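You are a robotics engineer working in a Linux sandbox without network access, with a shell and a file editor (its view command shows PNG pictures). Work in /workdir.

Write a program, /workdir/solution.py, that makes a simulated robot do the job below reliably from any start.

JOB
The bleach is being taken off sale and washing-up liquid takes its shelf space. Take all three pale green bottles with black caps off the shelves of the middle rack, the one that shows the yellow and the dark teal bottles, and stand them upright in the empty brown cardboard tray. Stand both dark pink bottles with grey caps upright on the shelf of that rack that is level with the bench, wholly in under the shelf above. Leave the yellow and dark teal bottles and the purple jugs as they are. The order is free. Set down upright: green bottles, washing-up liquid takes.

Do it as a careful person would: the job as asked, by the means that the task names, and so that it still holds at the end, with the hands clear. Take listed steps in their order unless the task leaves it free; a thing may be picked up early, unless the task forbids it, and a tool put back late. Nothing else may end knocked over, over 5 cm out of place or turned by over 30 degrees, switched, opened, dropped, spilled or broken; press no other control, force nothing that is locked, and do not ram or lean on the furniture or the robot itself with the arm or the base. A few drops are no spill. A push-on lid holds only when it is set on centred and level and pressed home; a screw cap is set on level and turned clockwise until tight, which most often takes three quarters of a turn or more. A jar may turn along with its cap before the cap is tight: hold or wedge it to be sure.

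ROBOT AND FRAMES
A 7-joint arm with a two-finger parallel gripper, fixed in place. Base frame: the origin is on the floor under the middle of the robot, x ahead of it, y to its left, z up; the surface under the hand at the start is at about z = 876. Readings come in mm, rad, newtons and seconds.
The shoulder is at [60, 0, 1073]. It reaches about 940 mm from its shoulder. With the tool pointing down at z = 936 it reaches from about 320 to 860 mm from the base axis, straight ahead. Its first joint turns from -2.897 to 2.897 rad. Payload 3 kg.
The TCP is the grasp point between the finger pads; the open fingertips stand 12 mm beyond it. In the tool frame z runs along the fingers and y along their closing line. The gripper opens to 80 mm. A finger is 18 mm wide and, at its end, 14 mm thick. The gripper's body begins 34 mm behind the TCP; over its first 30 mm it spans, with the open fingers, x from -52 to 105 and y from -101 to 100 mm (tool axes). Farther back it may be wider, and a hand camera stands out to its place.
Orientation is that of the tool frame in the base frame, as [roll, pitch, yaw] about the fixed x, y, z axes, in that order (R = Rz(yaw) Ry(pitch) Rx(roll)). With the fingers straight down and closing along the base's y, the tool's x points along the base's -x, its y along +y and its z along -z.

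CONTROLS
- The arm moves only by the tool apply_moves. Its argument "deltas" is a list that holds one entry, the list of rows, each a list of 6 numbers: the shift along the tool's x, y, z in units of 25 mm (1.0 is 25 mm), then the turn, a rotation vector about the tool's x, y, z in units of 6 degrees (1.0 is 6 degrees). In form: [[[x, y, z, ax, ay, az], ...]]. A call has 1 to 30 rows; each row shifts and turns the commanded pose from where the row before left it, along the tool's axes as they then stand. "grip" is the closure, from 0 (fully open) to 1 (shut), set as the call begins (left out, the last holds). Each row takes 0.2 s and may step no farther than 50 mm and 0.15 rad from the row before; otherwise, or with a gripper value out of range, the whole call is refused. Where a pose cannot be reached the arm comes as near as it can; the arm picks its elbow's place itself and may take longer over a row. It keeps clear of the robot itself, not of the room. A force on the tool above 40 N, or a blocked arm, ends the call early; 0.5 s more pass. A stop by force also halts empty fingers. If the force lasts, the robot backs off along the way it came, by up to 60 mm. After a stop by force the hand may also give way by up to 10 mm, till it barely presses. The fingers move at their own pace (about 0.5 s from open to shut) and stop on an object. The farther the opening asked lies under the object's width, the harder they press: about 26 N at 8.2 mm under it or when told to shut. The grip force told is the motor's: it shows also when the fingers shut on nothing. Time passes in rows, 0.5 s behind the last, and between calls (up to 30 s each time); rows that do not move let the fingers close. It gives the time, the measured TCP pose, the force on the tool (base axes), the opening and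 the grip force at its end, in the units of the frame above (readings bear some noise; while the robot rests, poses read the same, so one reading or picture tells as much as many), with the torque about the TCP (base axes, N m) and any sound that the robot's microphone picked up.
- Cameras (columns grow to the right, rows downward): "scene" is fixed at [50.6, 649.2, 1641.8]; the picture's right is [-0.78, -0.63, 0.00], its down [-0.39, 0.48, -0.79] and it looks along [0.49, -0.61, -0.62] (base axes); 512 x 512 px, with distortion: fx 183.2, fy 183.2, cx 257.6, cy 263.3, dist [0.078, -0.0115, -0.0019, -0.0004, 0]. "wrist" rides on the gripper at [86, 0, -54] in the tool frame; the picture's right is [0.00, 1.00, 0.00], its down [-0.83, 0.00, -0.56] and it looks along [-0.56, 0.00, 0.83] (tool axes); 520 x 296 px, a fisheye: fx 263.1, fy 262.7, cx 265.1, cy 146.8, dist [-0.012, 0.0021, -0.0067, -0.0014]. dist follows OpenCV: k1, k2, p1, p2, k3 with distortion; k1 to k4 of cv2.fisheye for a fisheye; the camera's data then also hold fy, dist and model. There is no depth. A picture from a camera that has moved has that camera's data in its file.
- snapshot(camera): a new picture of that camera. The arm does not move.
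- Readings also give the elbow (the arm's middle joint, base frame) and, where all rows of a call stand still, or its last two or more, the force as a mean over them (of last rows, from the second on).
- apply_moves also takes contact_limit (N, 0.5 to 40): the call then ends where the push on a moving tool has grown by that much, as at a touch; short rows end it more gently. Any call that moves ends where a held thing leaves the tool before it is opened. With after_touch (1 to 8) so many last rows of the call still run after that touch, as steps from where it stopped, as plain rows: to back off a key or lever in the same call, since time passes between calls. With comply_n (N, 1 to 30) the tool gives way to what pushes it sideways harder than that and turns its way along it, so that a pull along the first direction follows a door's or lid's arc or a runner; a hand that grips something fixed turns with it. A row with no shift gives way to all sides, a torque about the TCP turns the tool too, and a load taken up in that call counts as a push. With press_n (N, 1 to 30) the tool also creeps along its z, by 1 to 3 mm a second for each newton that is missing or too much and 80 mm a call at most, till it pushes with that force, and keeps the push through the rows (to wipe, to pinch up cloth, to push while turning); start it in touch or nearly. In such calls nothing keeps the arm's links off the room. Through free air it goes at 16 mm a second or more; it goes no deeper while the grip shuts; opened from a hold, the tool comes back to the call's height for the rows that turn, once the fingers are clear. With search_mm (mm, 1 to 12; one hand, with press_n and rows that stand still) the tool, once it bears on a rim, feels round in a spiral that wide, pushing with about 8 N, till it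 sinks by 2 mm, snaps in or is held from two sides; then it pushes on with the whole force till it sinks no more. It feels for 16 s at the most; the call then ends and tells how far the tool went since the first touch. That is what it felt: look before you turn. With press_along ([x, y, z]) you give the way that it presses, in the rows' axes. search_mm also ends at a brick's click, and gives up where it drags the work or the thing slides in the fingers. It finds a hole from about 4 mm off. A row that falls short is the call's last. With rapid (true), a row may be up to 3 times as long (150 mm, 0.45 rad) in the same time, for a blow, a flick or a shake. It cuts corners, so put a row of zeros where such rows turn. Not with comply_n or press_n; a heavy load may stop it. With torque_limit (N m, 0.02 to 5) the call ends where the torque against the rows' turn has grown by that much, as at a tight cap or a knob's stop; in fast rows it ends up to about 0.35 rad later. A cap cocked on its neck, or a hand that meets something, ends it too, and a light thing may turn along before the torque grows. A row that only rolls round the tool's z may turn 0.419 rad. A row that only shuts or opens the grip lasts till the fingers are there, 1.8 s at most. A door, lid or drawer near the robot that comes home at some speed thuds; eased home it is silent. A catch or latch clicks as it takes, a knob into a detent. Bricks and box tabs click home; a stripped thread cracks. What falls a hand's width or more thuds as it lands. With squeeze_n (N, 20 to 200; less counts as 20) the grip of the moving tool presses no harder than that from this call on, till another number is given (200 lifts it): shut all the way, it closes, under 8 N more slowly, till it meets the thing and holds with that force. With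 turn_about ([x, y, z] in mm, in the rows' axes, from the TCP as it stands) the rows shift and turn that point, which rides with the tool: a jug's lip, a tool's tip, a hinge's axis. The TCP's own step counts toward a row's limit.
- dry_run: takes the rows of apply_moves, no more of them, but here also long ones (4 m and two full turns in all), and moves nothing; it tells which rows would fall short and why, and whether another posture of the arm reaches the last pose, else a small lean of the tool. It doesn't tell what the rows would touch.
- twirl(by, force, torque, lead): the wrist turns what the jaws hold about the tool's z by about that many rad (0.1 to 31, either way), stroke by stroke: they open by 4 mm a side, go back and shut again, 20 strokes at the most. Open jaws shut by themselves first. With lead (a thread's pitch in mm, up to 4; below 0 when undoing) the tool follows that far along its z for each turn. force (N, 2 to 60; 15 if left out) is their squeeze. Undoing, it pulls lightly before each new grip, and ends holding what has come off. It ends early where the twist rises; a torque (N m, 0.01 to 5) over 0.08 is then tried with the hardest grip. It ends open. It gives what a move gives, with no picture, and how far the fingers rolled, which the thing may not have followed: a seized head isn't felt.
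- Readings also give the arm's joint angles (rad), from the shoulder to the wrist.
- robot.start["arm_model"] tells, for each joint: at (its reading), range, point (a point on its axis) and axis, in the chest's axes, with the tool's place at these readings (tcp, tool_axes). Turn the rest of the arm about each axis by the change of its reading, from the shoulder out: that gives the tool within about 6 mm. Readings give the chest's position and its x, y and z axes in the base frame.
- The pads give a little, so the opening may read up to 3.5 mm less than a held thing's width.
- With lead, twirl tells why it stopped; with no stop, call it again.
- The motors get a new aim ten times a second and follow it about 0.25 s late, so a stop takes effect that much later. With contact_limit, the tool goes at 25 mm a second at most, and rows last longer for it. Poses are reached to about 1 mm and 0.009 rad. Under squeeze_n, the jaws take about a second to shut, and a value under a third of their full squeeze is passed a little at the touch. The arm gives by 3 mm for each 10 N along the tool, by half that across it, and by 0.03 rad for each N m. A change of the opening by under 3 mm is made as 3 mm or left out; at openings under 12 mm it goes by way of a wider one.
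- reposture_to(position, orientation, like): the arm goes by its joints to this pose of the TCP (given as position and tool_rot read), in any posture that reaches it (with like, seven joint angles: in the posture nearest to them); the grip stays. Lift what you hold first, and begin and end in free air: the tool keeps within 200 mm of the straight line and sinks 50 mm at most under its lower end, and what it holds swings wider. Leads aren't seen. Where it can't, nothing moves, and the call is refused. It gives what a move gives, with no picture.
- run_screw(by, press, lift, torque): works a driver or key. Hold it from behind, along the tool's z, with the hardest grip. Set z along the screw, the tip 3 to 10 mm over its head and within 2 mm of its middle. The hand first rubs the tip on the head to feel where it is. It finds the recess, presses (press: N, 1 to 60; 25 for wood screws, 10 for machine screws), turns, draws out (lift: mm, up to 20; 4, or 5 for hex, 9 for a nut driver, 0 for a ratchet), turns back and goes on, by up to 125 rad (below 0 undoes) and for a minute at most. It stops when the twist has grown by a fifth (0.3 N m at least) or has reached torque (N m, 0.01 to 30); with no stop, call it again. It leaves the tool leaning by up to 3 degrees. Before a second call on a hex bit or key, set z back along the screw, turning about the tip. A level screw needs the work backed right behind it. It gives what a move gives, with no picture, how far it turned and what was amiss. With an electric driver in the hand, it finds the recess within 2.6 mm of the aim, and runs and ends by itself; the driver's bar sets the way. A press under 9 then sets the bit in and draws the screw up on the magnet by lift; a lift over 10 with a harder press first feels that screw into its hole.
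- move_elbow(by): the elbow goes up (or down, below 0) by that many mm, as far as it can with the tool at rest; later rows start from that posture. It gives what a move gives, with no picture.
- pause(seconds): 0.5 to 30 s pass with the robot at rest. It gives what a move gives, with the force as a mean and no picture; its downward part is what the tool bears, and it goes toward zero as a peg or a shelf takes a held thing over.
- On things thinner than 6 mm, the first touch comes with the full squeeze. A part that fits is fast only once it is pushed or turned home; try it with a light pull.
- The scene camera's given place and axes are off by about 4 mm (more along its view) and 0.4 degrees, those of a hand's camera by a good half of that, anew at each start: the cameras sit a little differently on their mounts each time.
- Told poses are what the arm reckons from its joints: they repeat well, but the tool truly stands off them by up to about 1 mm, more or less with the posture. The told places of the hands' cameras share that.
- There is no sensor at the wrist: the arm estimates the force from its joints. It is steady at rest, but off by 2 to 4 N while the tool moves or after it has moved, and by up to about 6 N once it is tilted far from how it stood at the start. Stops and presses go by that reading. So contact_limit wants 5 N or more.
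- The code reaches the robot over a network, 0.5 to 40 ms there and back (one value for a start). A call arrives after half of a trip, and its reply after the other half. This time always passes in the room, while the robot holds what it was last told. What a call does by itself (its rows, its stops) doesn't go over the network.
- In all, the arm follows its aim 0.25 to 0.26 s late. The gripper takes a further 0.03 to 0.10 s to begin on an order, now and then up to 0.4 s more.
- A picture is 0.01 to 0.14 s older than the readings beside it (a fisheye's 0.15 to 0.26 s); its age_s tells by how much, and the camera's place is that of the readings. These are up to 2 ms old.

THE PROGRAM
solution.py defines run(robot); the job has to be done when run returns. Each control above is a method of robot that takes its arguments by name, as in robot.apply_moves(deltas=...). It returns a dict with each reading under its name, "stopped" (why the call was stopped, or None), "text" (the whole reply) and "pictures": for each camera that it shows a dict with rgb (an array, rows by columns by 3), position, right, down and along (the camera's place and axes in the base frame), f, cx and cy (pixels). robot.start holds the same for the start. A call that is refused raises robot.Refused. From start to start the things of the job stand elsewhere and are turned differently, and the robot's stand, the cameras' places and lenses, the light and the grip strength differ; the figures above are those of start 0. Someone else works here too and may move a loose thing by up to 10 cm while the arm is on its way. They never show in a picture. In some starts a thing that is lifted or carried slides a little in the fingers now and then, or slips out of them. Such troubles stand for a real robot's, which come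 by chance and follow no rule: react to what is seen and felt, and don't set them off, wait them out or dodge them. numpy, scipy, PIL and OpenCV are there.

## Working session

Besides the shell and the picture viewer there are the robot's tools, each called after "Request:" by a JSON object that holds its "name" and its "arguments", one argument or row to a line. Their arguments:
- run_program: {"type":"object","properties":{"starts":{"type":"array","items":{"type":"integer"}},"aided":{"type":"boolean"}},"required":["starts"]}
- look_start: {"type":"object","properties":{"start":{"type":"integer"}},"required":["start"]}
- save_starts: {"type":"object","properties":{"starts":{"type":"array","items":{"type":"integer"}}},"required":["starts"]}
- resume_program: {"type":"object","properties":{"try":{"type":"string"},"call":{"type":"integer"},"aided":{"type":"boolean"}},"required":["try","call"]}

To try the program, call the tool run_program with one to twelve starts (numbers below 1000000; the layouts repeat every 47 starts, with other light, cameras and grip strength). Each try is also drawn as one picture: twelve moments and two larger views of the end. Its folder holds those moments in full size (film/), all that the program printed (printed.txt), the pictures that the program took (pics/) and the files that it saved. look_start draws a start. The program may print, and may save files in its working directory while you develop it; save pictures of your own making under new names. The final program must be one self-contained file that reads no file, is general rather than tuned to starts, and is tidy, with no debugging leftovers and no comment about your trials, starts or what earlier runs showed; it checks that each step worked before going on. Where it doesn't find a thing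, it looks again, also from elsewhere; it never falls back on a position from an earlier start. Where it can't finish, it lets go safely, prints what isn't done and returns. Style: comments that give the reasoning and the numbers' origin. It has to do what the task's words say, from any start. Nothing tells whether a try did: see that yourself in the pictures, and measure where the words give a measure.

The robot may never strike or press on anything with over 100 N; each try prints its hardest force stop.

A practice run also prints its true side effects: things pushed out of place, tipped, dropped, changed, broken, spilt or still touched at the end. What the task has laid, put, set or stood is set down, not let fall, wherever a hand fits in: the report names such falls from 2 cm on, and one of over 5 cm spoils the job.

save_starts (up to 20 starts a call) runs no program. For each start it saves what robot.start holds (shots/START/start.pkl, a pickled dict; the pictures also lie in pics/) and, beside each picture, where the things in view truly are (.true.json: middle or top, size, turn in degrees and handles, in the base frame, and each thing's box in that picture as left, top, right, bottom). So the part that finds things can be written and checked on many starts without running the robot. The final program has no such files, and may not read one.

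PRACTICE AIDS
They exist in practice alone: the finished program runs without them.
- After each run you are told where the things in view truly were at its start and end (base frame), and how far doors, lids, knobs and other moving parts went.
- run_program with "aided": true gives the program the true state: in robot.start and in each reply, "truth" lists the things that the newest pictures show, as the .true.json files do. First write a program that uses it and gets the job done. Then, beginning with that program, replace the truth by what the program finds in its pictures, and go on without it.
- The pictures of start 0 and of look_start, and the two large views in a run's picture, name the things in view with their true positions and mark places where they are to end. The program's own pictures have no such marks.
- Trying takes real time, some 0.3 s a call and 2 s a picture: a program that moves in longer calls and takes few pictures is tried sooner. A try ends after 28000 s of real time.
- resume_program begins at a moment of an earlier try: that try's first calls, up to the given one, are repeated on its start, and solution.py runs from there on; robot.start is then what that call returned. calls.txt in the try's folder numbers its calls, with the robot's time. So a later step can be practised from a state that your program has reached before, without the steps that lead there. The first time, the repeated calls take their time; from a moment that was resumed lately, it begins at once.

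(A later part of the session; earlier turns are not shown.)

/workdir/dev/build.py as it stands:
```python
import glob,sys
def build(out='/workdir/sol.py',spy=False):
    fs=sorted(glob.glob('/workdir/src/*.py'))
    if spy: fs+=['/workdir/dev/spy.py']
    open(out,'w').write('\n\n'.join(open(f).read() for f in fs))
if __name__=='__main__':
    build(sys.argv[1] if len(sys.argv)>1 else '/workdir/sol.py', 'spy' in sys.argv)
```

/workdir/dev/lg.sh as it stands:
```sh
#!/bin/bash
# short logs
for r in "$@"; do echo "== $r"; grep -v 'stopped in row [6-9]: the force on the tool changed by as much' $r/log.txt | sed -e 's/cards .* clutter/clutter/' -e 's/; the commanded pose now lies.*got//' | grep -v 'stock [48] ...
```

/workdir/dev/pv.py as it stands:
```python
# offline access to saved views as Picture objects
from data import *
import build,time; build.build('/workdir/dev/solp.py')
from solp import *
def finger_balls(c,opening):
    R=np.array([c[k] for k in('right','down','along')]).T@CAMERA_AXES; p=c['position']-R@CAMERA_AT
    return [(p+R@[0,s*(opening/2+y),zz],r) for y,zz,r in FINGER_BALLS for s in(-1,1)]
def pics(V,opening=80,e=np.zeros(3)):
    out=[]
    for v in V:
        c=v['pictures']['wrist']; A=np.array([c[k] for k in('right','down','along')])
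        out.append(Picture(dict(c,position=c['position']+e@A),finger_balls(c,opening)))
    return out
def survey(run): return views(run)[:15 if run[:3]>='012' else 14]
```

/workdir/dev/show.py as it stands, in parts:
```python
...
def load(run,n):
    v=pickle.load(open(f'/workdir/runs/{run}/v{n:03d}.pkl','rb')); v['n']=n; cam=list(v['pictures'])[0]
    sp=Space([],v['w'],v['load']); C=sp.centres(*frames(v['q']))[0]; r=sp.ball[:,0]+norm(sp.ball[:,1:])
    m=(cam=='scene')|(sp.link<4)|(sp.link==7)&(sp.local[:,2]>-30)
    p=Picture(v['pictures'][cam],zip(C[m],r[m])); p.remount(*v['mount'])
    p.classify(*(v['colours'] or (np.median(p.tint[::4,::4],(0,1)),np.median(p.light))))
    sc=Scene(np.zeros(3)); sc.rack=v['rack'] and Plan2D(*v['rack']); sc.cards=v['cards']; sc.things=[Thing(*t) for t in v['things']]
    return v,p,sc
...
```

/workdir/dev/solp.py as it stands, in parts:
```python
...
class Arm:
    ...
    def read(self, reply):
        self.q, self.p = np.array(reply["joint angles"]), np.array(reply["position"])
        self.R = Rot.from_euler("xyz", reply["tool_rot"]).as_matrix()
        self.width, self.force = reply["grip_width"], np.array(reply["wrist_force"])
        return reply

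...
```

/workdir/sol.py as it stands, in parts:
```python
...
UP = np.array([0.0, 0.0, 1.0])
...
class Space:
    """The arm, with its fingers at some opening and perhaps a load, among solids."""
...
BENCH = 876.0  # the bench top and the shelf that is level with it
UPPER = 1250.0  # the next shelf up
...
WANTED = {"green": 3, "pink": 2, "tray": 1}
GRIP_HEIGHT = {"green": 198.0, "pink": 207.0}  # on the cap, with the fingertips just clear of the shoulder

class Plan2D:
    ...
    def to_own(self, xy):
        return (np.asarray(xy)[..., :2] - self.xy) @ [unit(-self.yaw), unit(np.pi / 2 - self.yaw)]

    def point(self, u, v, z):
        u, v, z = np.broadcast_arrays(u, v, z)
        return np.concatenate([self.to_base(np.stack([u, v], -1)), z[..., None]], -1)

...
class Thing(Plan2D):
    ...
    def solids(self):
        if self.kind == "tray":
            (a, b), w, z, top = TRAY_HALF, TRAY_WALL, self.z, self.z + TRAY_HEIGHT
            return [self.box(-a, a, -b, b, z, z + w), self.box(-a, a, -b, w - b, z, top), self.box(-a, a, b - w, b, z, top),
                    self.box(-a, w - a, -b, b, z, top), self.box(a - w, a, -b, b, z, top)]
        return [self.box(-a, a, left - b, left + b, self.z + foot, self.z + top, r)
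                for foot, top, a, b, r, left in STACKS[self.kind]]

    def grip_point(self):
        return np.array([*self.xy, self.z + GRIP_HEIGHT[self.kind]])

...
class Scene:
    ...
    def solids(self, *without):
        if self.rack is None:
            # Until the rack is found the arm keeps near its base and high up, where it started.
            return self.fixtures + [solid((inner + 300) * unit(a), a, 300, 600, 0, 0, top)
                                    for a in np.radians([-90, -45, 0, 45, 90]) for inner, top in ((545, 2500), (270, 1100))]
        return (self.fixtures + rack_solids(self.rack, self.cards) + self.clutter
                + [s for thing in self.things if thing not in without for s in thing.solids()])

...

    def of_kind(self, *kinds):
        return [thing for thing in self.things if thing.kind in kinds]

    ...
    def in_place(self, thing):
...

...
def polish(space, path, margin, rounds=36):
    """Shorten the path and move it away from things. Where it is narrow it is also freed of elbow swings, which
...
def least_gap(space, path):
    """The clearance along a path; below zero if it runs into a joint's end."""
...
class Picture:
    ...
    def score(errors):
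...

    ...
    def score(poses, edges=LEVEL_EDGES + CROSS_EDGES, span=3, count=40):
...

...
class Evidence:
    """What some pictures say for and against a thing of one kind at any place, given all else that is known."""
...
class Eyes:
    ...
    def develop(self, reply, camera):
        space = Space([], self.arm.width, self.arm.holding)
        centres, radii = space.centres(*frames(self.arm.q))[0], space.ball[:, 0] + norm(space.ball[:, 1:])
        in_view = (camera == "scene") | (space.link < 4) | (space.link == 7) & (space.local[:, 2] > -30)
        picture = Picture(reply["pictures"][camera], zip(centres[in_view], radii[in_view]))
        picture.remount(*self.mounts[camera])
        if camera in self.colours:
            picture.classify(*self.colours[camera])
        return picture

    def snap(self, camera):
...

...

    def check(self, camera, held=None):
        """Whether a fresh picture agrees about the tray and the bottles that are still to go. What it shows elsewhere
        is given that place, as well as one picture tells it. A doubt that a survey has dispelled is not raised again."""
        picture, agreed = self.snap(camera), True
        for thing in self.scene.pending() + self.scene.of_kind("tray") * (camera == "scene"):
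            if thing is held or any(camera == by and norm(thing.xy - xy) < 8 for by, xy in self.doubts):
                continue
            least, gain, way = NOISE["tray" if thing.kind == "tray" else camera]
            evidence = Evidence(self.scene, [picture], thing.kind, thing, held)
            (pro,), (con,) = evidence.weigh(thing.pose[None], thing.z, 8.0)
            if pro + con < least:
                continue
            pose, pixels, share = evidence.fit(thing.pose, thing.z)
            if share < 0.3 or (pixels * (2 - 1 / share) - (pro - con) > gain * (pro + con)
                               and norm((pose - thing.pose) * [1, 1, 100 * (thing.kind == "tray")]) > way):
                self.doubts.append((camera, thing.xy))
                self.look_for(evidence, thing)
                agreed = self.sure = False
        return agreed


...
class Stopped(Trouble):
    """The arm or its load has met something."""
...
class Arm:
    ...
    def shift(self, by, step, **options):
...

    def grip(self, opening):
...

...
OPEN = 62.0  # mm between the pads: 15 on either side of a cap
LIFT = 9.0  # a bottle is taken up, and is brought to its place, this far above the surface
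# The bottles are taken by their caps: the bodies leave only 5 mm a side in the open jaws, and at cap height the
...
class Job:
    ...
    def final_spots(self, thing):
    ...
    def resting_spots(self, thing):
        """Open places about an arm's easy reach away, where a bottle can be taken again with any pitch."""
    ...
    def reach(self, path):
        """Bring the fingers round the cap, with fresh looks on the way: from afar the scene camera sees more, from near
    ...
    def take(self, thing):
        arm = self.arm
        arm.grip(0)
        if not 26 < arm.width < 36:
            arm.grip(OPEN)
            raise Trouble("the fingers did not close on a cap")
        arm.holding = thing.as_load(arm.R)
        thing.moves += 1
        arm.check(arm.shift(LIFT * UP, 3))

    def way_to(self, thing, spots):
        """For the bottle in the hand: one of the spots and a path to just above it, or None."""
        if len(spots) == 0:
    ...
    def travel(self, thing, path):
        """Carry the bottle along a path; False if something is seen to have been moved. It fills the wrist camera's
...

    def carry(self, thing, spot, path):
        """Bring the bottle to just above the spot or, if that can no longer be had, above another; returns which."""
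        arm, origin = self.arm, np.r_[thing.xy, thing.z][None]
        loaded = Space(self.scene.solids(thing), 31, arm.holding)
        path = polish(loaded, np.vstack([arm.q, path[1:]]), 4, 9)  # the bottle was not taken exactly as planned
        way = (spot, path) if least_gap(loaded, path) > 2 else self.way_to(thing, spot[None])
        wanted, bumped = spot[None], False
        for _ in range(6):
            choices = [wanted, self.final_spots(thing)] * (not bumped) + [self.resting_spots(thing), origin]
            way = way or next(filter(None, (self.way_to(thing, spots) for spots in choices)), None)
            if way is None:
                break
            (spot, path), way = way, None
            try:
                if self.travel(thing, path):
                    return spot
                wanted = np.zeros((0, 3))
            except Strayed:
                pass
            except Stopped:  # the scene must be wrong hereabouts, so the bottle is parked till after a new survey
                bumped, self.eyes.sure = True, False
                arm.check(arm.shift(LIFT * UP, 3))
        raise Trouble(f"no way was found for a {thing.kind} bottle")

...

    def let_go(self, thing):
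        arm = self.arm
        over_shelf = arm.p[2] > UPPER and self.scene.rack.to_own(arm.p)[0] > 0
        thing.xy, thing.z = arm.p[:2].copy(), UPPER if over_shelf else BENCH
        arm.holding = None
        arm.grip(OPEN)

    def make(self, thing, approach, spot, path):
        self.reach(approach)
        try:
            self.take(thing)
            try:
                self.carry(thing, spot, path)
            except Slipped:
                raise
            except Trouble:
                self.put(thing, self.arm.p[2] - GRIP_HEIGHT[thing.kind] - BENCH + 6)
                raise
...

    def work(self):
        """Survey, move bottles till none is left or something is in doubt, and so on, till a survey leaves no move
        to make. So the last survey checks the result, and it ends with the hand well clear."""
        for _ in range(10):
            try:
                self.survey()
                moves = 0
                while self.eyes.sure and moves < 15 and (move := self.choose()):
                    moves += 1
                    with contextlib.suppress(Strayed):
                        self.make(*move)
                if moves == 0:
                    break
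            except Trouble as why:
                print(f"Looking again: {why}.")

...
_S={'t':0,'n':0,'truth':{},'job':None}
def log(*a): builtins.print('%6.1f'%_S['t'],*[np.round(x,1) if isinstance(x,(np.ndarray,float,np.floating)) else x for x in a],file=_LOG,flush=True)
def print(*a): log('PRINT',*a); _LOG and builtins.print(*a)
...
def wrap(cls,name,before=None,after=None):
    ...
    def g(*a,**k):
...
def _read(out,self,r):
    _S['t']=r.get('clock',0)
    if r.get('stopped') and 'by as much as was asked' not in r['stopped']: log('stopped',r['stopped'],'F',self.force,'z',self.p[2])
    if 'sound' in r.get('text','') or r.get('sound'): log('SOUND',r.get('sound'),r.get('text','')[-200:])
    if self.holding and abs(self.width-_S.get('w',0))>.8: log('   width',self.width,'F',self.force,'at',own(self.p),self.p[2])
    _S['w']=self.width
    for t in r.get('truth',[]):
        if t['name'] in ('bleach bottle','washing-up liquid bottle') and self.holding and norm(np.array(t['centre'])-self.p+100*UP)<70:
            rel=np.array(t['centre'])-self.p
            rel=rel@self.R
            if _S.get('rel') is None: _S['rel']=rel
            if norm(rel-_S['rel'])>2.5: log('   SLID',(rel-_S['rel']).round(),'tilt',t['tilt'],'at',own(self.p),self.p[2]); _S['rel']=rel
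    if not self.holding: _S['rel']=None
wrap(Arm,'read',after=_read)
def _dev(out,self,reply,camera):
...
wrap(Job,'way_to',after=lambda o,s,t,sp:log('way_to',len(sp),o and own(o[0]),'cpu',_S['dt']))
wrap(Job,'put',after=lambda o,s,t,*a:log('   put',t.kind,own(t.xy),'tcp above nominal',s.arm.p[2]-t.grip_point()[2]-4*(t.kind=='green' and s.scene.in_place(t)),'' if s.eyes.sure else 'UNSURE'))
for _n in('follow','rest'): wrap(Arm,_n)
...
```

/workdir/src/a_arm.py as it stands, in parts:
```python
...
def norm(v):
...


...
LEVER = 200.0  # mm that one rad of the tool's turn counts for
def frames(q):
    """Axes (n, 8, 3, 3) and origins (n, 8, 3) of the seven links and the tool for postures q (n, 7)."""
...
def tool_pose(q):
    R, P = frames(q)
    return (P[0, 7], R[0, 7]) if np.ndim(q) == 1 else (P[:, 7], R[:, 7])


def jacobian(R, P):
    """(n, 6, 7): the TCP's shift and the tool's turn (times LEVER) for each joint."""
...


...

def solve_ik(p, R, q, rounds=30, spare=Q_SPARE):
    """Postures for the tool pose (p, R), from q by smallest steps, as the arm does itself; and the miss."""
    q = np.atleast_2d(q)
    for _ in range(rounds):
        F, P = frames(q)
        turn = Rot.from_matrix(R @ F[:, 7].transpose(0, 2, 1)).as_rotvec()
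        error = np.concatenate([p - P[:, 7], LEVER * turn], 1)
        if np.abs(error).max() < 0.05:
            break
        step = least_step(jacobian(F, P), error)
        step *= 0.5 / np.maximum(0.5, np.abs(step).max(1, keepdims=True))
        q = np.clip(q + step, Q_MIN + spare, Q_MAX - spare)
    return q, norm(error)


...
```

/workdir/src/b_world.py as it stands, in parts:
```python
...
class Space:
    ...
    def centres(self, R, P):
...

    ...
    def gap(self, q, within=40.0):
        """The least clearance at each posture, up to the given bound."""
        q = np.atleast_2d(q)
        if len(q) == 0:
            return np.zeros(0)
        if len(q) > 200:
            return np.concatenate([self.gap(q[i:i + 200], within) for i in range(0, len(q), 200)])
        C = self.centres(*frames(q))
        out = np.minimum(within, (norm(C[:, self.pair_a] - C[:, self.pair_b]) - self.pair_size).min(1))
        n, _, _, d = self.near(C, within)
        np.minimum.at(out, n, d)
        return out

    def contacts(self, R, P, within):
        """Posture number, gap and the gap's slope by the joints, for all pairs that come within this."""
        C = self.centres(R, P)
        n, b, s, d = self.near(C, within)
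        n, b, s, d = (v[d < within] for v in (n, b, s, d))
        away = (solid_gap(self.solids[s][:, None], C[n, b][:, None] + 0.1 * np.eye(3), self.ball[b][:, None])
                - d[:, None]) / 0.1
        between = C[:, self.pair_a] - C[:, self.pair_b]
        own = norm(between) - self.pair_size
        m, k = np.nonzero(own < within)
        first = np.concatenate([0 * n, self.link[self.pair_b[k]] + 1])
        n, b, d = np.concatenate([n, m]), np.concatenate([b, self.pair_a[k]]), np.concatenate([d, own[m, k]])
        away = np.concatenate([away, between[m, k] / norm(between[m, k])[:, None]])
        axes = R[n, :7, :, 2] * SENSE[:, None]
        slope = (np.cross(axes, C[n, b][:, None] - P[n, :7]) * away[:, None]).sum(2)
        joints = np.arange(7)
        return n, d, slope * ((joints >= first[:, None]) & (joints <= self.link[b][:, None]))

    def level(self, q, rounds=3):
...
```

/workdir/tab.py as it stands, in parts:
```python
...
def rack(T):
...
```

Request:
{"name": "resume_program", "arguments": {
  "try": "017_start61",
  "call": 287
}}

```text
start 61: the program ran to its end; ended at 558 s after 107 calls; force stops 17, the hardest at 70 N; side effects: washing up liquid/cap is still touched; picture: runs/021_start61/film.png
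truly, at the start (base frame, mm): bleach bottle middle [754.0, 303.0, 976.0], turned 28.0 degrees; tray top [246.0, 441.0, 880.0], turned -170.0 degrees; bleach bottle middle [583.0, 540.0, 976.0], turned 47.0 degrees; bleach bottle middle [507.0, 521.0, 1350.0], turned -22.0 degrees; washing-up liquid bottle middle [711.0, 74.0, 982.0], turned -2.0 degrees; centre rack third shelf top [597.0, 617.0, 876.0], turned -45.0 degrees; washing-up liquid bottle middle [15.0, 569.0, 982.0], turned 30.0 degrees; bleach cap middle [507.0, 521.0, 1446.0], turned -22.0 degrees; bathroom cleaner cap middle [435.0, 599.0, 1475.0], turned -43.0 degrees; price card middle [308.0, 635.0, 1583.0], turned -45.0 degrees; bathroom cleaner bottle middle [435.0, 599.0, 1363.0], turned -43.0 degrees; lemon washing powder box middle [523.0, 472.0, 1713.0], turned -45.0 degrees
truly, at the end (base frame, mm): bleach bottle middle [230.0, 490.0, 980.0], turned 129.0 degrees; tray top [246.0, 441.0, 880.0], turned -170.0 degrees; bleach bottle middle [140.0, 471.0, 980.0], turned 91.0 degrees; bleach bottle middle [341.0, 412.0, 980.0], turned 48.0 degrees; washing-up liquid bottle middle [638.0, 84.0, 1023.0], turned 2.0 degrees; washing-up liquid bottle middle [15.0, 569.0, 982.0], turned 30.0 degrees; washing-up liquid cap middle [643.0, 81.0, 1125.0], turned 2.0 degrees; price card middle [757.0, 185.0, 1215.0], turned -45.0 degrees; sponge middle [562.0, 265.0, 892.0]; floor cleaner jug middle [750.0, 278.0, 1371.0], turned -53.0 degrees; spray bottle middle [887.0, -60.0, 1011.0], turned -45.0 degrees; floor cleaner cap middle [632.0, 424.0, 1115.0], turned -53.0 degrees; floor cleaner jug middle [635.0, 420.0, 997.0], turned -53.0 degrees; floor cleaner cap middle [747.0, 283.0, 1489.0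], turned -53.0 degrees; bleach cap middle [341.0, 412.0, 1076.0], turned 48.0 degrees
1.25 -0.2 False [ 2.22  1.09 -0.2  -0.23] sigma 35.5 chest [0.14 0.14 0.14 0.14 0.14 0.14 0.14] F [2. 2. 2. 2. 2. 2. 2.] 
1.35 -0.2 False [ 2.24  1.1  -0.21 -0.23] sigma 35.1 chest [0.14 0.14 0.14 0.14 0.14 0.14 0.14] F [4. 4. 4. 4. 4. 4. 4.] 
1.42 -0.2 False [ 2.19  1.36 -0.23 -0.57] sigma 14.9 chest [0.67 8.58] F [ 9. 36.] STOP
   back 3 [ 2.17  1.44 -0.13 -0.64] sigma 13.4 chest [8.7] F [35.] STOP
1.5 -0.2 True [ 2.17  1.45 -0.12 -0.68] sigma 13.6 chest [6.65] F [31.] STOP
   back 3 [ 2.19  1.51 -0.14 -0.79] sigma 8.7 chest [5.51] F [30.] STOP
1.57 -0.2 True [ 2.16  1.52 -0.18 -0.86] sigma 5.0 chest [6.14] F [21.] STOP
   back 2 [ 2.27  1.11 -0.19 -0.24] sigma 34.5 chest [0.1 0.1 0.1 0.1 0.1 0.1 0.1] F [3. 2. 3. 3. 2. 2. 3.] 
1.57 -0.1 False [ 2.18  1.53 -0.13 -0.68] sigma 8.4 chest [0.22 0.1  0.1  0.1  0.1  0.1  0.1 ] F [3. 1. 1. 1. 1. 1. 1.] 
1.57 0 False [ 2.18  1.54 -0.04 -0.7 ] sigma 16.4 chest [0.1 0.1 0.1 0.1 0.1 0.1 0.1] F [2. 2. 2. 2. 2. 2. 2.] 
1.57 0.1 False [ 2.18  1.53  0.06 -0.69] sigma 25.2 chest [0.1 0.1 0.1 0.1 0.1 0.1 0.1] F [3. 3. 3. 3. 3. 3. 3.] 
1.57 -0.3 False [ 2.18  1.59 -0.27 -0.71] sigma 5.7 chest [0.1 0.1 0.1 0.1 0.1 0.1 0.1] F [2. 2. 2. 2. 2. 2. 2.] 
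1.57 -0.4 False [ 2.18  1.59 -0.38 -0.71] sigma 15.3 chest [0.1 0.1 0.1 0.1 0.1 0.1 0.1] F [2. 2. 1. 2. 2. 2. 2.] 
1.7 -0.2 False [ 2.2   1.63 -0.19 -0.75] sigma 4.2 chest [0.1 0.1 0.1 0.1 0.1 0.1 0.1] F [4. 4. 4. 4. 4. 4. 3.] 
1.8 -0.2 False [ 2.2   1.74 -0.16 -0.84] sigma 12.5 chest [0.14 0.14 0.14 0.14 0.14 0.14 0.14] F [3. 3. 3. 3. 3. 3. 3.] 
1.9 -0.2 False [ 2.21  1.81 -0.18 -0.93] sigma 17.7 chest [0.14 0.14 0.14 0.14 0.14 0.14 0.14] F [1. 1. 1. 1. 1. 1. 1.]
```

```bash
cd /workdir && export OMP_NUM_THREADS=1 && cp -r src src_bak2 && python3 - <<'E'
import re
p='src/a_arm.py'; s=open(p).read()
s=s.replace('''def solve_ik(''','''def agility(R, P):
    """How far each posture is from a singular one, and the slope of that by the joints. Where the tool moves less
    than 15 mm per rad in its worst direction, the arm jams or starts to shake; so what it has above that is counted
    like mm of clearance. A stretched elbow is singular too, but harmless and needed for the deepest bottles."""
    J = jacobian(R, P)
    squares, ways = np.linalg.eigh(J @ J.transpose(0, 2, 1))
    least, way = np.sqrt(np.abs(squares[:, 0])), ways[:, None, :, 0]
    shifts, turns = J[:, :3].transpose(0, 2, 1), J[:, 3:].transpose(0, 2, 1)
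    parts = (way @ J).transpose(0, 2, 1) / (least[:, None, None] + 1e-6)
    inner = np.cumsum(parts * turns, 1)
    outer_shift, outer_turn = (np.cumsum((parts * x)[:, ::-1], 1)[:, ::-1] - parts * x for x in (shifts, turns))
    slope = (way[..., :3] * (np.cross(turns, outer_shift) + np.cross(inner, shifts))
             + way[..., 3:] * np.cross(turns, outer_turn)).sum(2) / LEVER
    straight = np.maximum(1 - np.arccos(np.clip((R[:, 2, :, 2] * R[:, 4, :, 2]).sum(1), -1, 1)), 0)
    slope[:, 3] -= 120 * (straight > 0)
    return least - 15 + 120 * straight, slope


def solve_ik(''')
open(p,'w').write(s)
p='src/b_world.py'; s=open(p).read()
s=s.replace('''        C = self.centres(*frames(q))
        out = np.minimum(within, (norm(C[:, self.pair_a] - C[:, self.pair_b]) - self.pair_size).min(1))
''','''        R, P = frames(q)
        C = self.centres(R, P)
        own = (norm(C[:, self.pair_a] - C[:, self.pair_b]) - self.pair_size).min(1)
        out = np.minimum(np.minimum(own, agility(R, P)[0]), within)
''')
s=s.replace('''        return n, d, slope * ((joints >= first[:, None]) & (joints <= self.link[b][:, None]))
''','''        slope *= (joints >= first[:, None]) & (joints <= self.link[b][:, None])
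        free, freer = agility(R, P)
        m = np.flatnonzero(free < within)
        return np.r_[n, m], np.r_[d, free[m]], np.vstack([slope, freer[m]])
''')
open(p,'w').write(s)
E
cd dev && cat > t22.py <<'E'
from pv import *
np.set_printoptions(suppress=True,precision=2,linewidth=200)
Q=np.load('/tmp/Q.npy'); t=time.time(); a,g=agility(*frames(Q)); print(time.time()-t); t=time.time(); frames(Q); print(time.time()-t)
num=np.stack([(agility(*frames(Q+1e-5*e))[0]-a)/1e-5 for e in np.eye(7)],1)
print(np.percentile(abs(num-g).max(1),[50,99,100]),g[5],num[5],np.percentile(a,[0,1,5,25,50]))
E
python3 t22.py; cd ..; bash dev/lg.sh runs/017_start59 | sed -n 3,30p
```

```text
0.008679866790771484
0.0007174015045166016
[  0.     0.01 120.  ] [-0.   -0.3  -1.6  33.25 -0.25  9.33 -0.  ] [-0.   -0.3  -1.6  33.25 -0.25  9.33  0.  ] [-13.81   1.13  21.24  56.6   76.14]
  82.0      tray [-178.    4.] err 0.8; pink [-287. -458.] err 1.5; pink [-309.  325.] err 1.7; green [280. -61.] err 0.9; green [ 228. -255.] err 1.1; green [154.  70.]U err 1.4;
 100.4 MOVE green [280. -61.] 876.0 -> [-125.   98.] up [-0.96, -0.0, -0.28] len 242 159 cpu 14.5
 187.7    put green [-125.   98.] tcp above nominal 0.3 
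 188.8 MOVE green [ 228. -255.] 876.0 -> [-71.  21.] up [-0.98, 0.0, -0.17] len 172 295 cpu 32.9
 265.2    width 31.5 F [-2.6  0.4  0. ] at [ 228. -255.] 1086.0
 268.2    width 28.9 F [-0.5 -1.2 -6.7] at [ 256. -141.] 1091.1
 268.2    SLID [-2. -1. 10.] tilt 5 at [ 256. -141.] 1091.1
 283.6    SLID [ 0.  3. -1.] tilt 4 at [62. -0.] 1126.3
 298.9    SLID [ 0.  0. -3.] tilt 3 at [-140.  194.] 1526.0
 312.5 RAISED follow Stopped the arm was stopped (stopped in row 12: the force on the tool changed by as much as was asked) at [-72.  21.] 1091.0 F [ 0.  -0.6 -3.9]
 313.6 way_to 6 [-60. 280.] cpu 1.3
 329.3    SLID [ 1. -2. -3.] tilt 1 at [-61. 281.] 1086.8
 331.4    put green [-60. 281.] tcp above nominal 12.9 UNSURE
 403.6 stock 11 pics up to 56 cpu 14.3 robot [-567. -216.] yaw -0.1 goods 14 clutter [(-352.0, -575.0, 320), (-77.0, -230.0, 50)]  
 403.6      tray [-180.    4.] err 2.9; pink [-288. -457.] err 1.7; pink [-309.  326.] err 1.7; green [-60. 285.] err 2.6; green [-127.  100.] err 0.3; green [153.  70.]U err 0.3;
 420.4 MOVE green [-60. 285.] 876.0 -> [-234.  -90.] up [-0.42, 0.0, -0.91] len 60 71 cpu 2.0
 463.4    put green [-233.  -89.] tcp above nominal 11.1 
 464.5 MOVE green [153.  70.] 1250.0 -> [-73.  20.] up [-1.0, -0.0, -0.07] len 128 110 cpu 3.8
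 517.5 RAISED follow Strayed the arm cannot keep to its path at [-142.   23.] 1463.9 F [ 0.4 -0.5 -4.4]
 517.5 way_to 1 [-73.  20.] cpu 0.5
 532.0    put green [-73.  20.] tcp above nominal -0.2 
 533.1 MOVE pink [-309.  326.] 876.0 -> [  85. -300.] up [-1.0, 0.0, -0.07] len 82 103 cpu 5.5
 591.0    put pink [  85. -299.] tcp above nominal -0.5 
 592.1 MOVE pink [-288. -457.] 876.0 -> [85. 50.] up [-0.93, -0.0, -0.37] len 132 108 cpu 5.7
 644.3    put pink [85. 50.] tcp above nominal 0.0 
 645.5 no move; pending [] cpu 0.0
 720.0 stock 11 pics up to 117 cpu 11.0 robot [-567. -216.] yaw -0.0 goods 13 clutter [(-82.0, -230.0, 50)]  
 720.0      pink [  80. -301.] err 3.8; pink [82. 49.] err 1.4; green [-71.  25.] err 1.8; green [-127.  101.] err 1.3; green [-235.  -84.] err 1.2; tray [-180.    3.] err 4.1;
```

```bash
cd /workdir && export OMP_NUM_THREADS=1 && python3 - <<'E'
def sub(p,a,b):
    s=open(p).read(); assert a in s,(p,a); open(p,'w').write(s.replace(a,b))
sub('src/b_world.py','"pink": 207.0}','"pink": 202.0}')
sub('src/d3_eyes.py','space = Space([], self.arm.width, self.arm.holding)','space = Space([], self.arm.width, self.arm.holding if camera == "scene" else None)')
sub('src/d3_eyes.py','''    def check(self, camera, held=None):''','''    def hang(self, thing):
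        """How far under the TCP the wrist camera puts the foot of the bottle in the fingers."""
        evidence = Evidence(self.scene, [self.snap("wrist")], thing.kind, thing)
        pose, drops = np.r_[self.arm.p[:2], 0][None], GRIP_HEIGHT[thing.kind] + np.arange(-10, 25)
        return drops[np.argmax([evidence.score(pose, self.arm.p[2] - drop, 3.0)[0] for drop in drops])]

    def check(self, camera, held=None):''')
p='src/f_job.py'
sub(p,'LIFT = 9.0  # a bottle is taken up, and is brought to its place, this far above the surface',
 'LIFT = 15.0  # a bottle moves this far above a shelf, so that it stays clear if it slides a little in the fingers')
sub(p,'''        thing.moves += 1
        arm.check(arm.shift(LIFT * UP, 3))
''','''        thing.moves += 1
        before = self.eyes.hang(thing)
        arm.check(arm.shift(LIFT * UP, 3))
        slid = self.eyes.hang(thing) - before
''')
s=open(p).read()
a=s.index('    def carry(self'); b=s.index('    def let_go(self')
s=s[:a]+'''    def lower(self, surface):
        """Lower the bottle till it stands on a surface at this height. A touch that comes early may mean that it
        has slid, and counts if a second push gets no farther; it cannot have slid by more than its cap's height."""
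        arm, down = self.arm, surface + self.arm.hang
        for _ in range(12):
            start = arm.p[2]
            try:
                arm.check(arm.shift(max(down - 8 - start, -60) * UP, 2, contact_limit=6))
            except Stopped:
                if arm.p[2] < down + 3 or (arm.p[2] > start - 1.5 and arm.p[2] < down + 22):
                    return
                if arm.p[2] > start - 1.5:
                    raise
            if arm.p[2] < down - 6:
                break
        raise Stopped("the bottle did not come to stand where it should")

    def carry(self, thing, spot, path):
        """Stand the bottle on the spot or, if that can no longer be had, on another."""
        arm, origin = self.arm, np.r_[thing.xy, thing.z][None]
        loaded = Space(self.scene.solids(thing), 31, arm.holding)
        path = polish(loaded, np.vstack([arm.q, path[1:]]), 4, 9)  # the bottle was not taken exactly as planned
        way = (spot, path) if least_gap(loaded, path) > 2 else self.way_to(thing, spot[None])
        wanted, bumped = spot[None], False
        for _ in range(8):
            choices = [wanted, self.final_spots(thing)] * (not bumped) + [self.resting_spots(thing), origin]
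            way = way or next(filter(None, (self.way_to(thing, spots) for spots in choices)), None)
            if way is None:
                break
            (spot, path), way = way, None
            try:
                if self.travel(thing, path):
                    return self.lower(spot[2])
                wanted = np.zeros((0, 3))
            except Strayed:
                pass
            except Stopped:  # the scene must be wrong hereabouts, so the bottle is parked till after a new survey
                bumped, self.eyes.sure = True, False
                with contextlib.suppress(Stopped):
                    arm.check(arm.shift(LIFT * UP, 3))
        self.eyes.sure = False
        with contextlib.suppress(Stopped):  # no way is left, so it is stood on whatever is under it
            self.lower(self.scene.surface(arm.p))

'''+s[b:]
a=s.index('    def let_go(self'); b=s.index('    def work(self')
s=s[:a]+'''    def let_go(self, thing):
        arm = self.arm
        thing.xy, thing.z, arm.holding = arm.p[:2].copy(), self.scene.surface(arm.p), None
        arm.grip(OPEN)

    def make(self, thing, approach, spot, path):
        self.reach(approach)
        try:
            self.take(thing)
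            self.carry(thing, spot, path)
        except Slipped:
            self.let_go(thing)
            self.eyes.check("scene")
            raise
        self.let_go(thing)

'''+s[b:]
s=s.replace('''    def lower(self, surface):''','''    def lower(self, thing, surface):''').replace("surface + self.arm.hang","surface + GRIP_HEIGHT[thing.kind]").replace("self.lower(spot[2])","self.lower(thing, spot[2])").replace("self.lower(self.scene.surface(arm.p))","self.lower(thing, self.scene.surface(arm.p))")
s=s.replace('''        arm.check(arm.shift(LIFT * UP, 3))
        slid''','''        with contextlib.suppress(Stopped):
            arm.check(arm.shift(LIFT * UP, 3))
        slid''')
open(p,'w').write(s)
sub('src/b_world.py','''    def of_kind(self''','''    def surface(self, point):
        """The height of the shelf or bench under a point."""
        return UPPER if point[2] > UPPER and self.rack.to_own(point)[0] > 0 else BENCH

    def of_kind(self''')
# spy
p='dev/spy.py'; s=open(p).read()
a=s.index("    for t in r.get('truth',[]):\n        if t['name'] in ('bleach"); b=s.index("wrap(Arm,'read'")
s=s[:a]+'''    _LOG and builtins.print(_S['t'],*self.q,*self.p,*self.force,self.width,int(bool(self.holding)),*r['chest position'][:2],file=_TR,flush=True)
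    if norm(np.array(r['chest position'][:2]))>2: log('   SWAY',r['chest position'],self.q.round(2).tolist())
    for t in r.get('truth',[]):
        if t['name'] in ('bleach bottle','washing-up liquid bottle') and self.width<40 and norm(np.array(t['centre'])-self.p+100*UP)<70:
            rel=np.array(t['centre'])-self.p
            if _S.get('rel') is None: _S['rel']=rel
            if abs(rel-_S['rel'])[2]>2.5 or t['tilt']>_S.get('tilt',0)+3: log('   SLID',(rel-_S['rel']).round(),'tilt',t['tilt'],'w',self.width,'at',own(self.p),self.p[2]); _S['rel']=rel
            _S['tilt']=t['tilt']
    if self.width>40: _S['rel']=None
'''+s[b:]
s=s.replace("np.set_printoptions","_TR=_LOG and open('trace.txt','a')\nnp.set_printoptions",1)
s=s.replace("""wrap(Job,'put',after=lambda o,s,t,*a:log('   put',t.kind,own(t.xy),'tcp above nominal',s.arm.p[2]-t.grip_point()[2]-4*(t.kind=='green' and s.scene.in_place(t)),'' if s.eyes.sure else 'UNSURE'))""",
"""wrap(Job,'lower',after=lambda o,s,t,z:log('   put',t.kind,own(s.arm.p),'tcp above nominal',s.arm.p[2]-z-GRIP_HEIGHT[t.kind],'' if s.eyes.sure else 'UNSURE'))
wrap(Eyes,'hang',before=lambda s,t:_S.update(tag='hang'),after=lambda o,s,t:log('   hang',_S['n'],o-GRIP_HEIGHT[t.kind],'w',s.arm.width))""")
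open(p,'w').write(s)
E
python3 dev/build.py sol.py spy && cp sol.py solution.py && python3 -c "import sol"; sed -n 1,12p dev/truthworld.py; python3 dev/tab.py 2>/dev/null | head -45
```

```text
import sys; sys.path.insert(0,'/workdir'); 
from sol import *
import tab
GOODS=[('purple',71.5,-167,876,-8),('teal',77.5,183,876,-6),('yellow',50,386,876,4),('yellow',263,192,876,0),('yellow',263,366,876,0),
('purple',52.5,-348,1250,-8),('purple',259,-350,1250,-4),('purple',266,-142,1250,0),('yellow',56,102,1250,2),('teal',46.5,239,1250,-3),('teal',56,369,1250,-4),('teal',262,80,1250,0),('teal',262,230,1250,0),('teal',262,380,1250,0)]
def truth(s):
    d,T=tab.load(s)
    if s==25: a=np.pi/4; u=unit(a); v=unit(a+np.pi/2); o=np.array([399,635])-56*u-102*v
    else: a,o,u,v=tab.rack(T)
    rack=Plan2D(o-7.5*u,a)
    goods=[Thing(k,o+a_*u+b*v,z,a+np.radians(y)) for k,a_,b,z,y in GOODS]
    green=[Thing('green',t['centre'][:2],t['foot_top_z'][0]) for t in T if t['name']=='bleach bottle']
```

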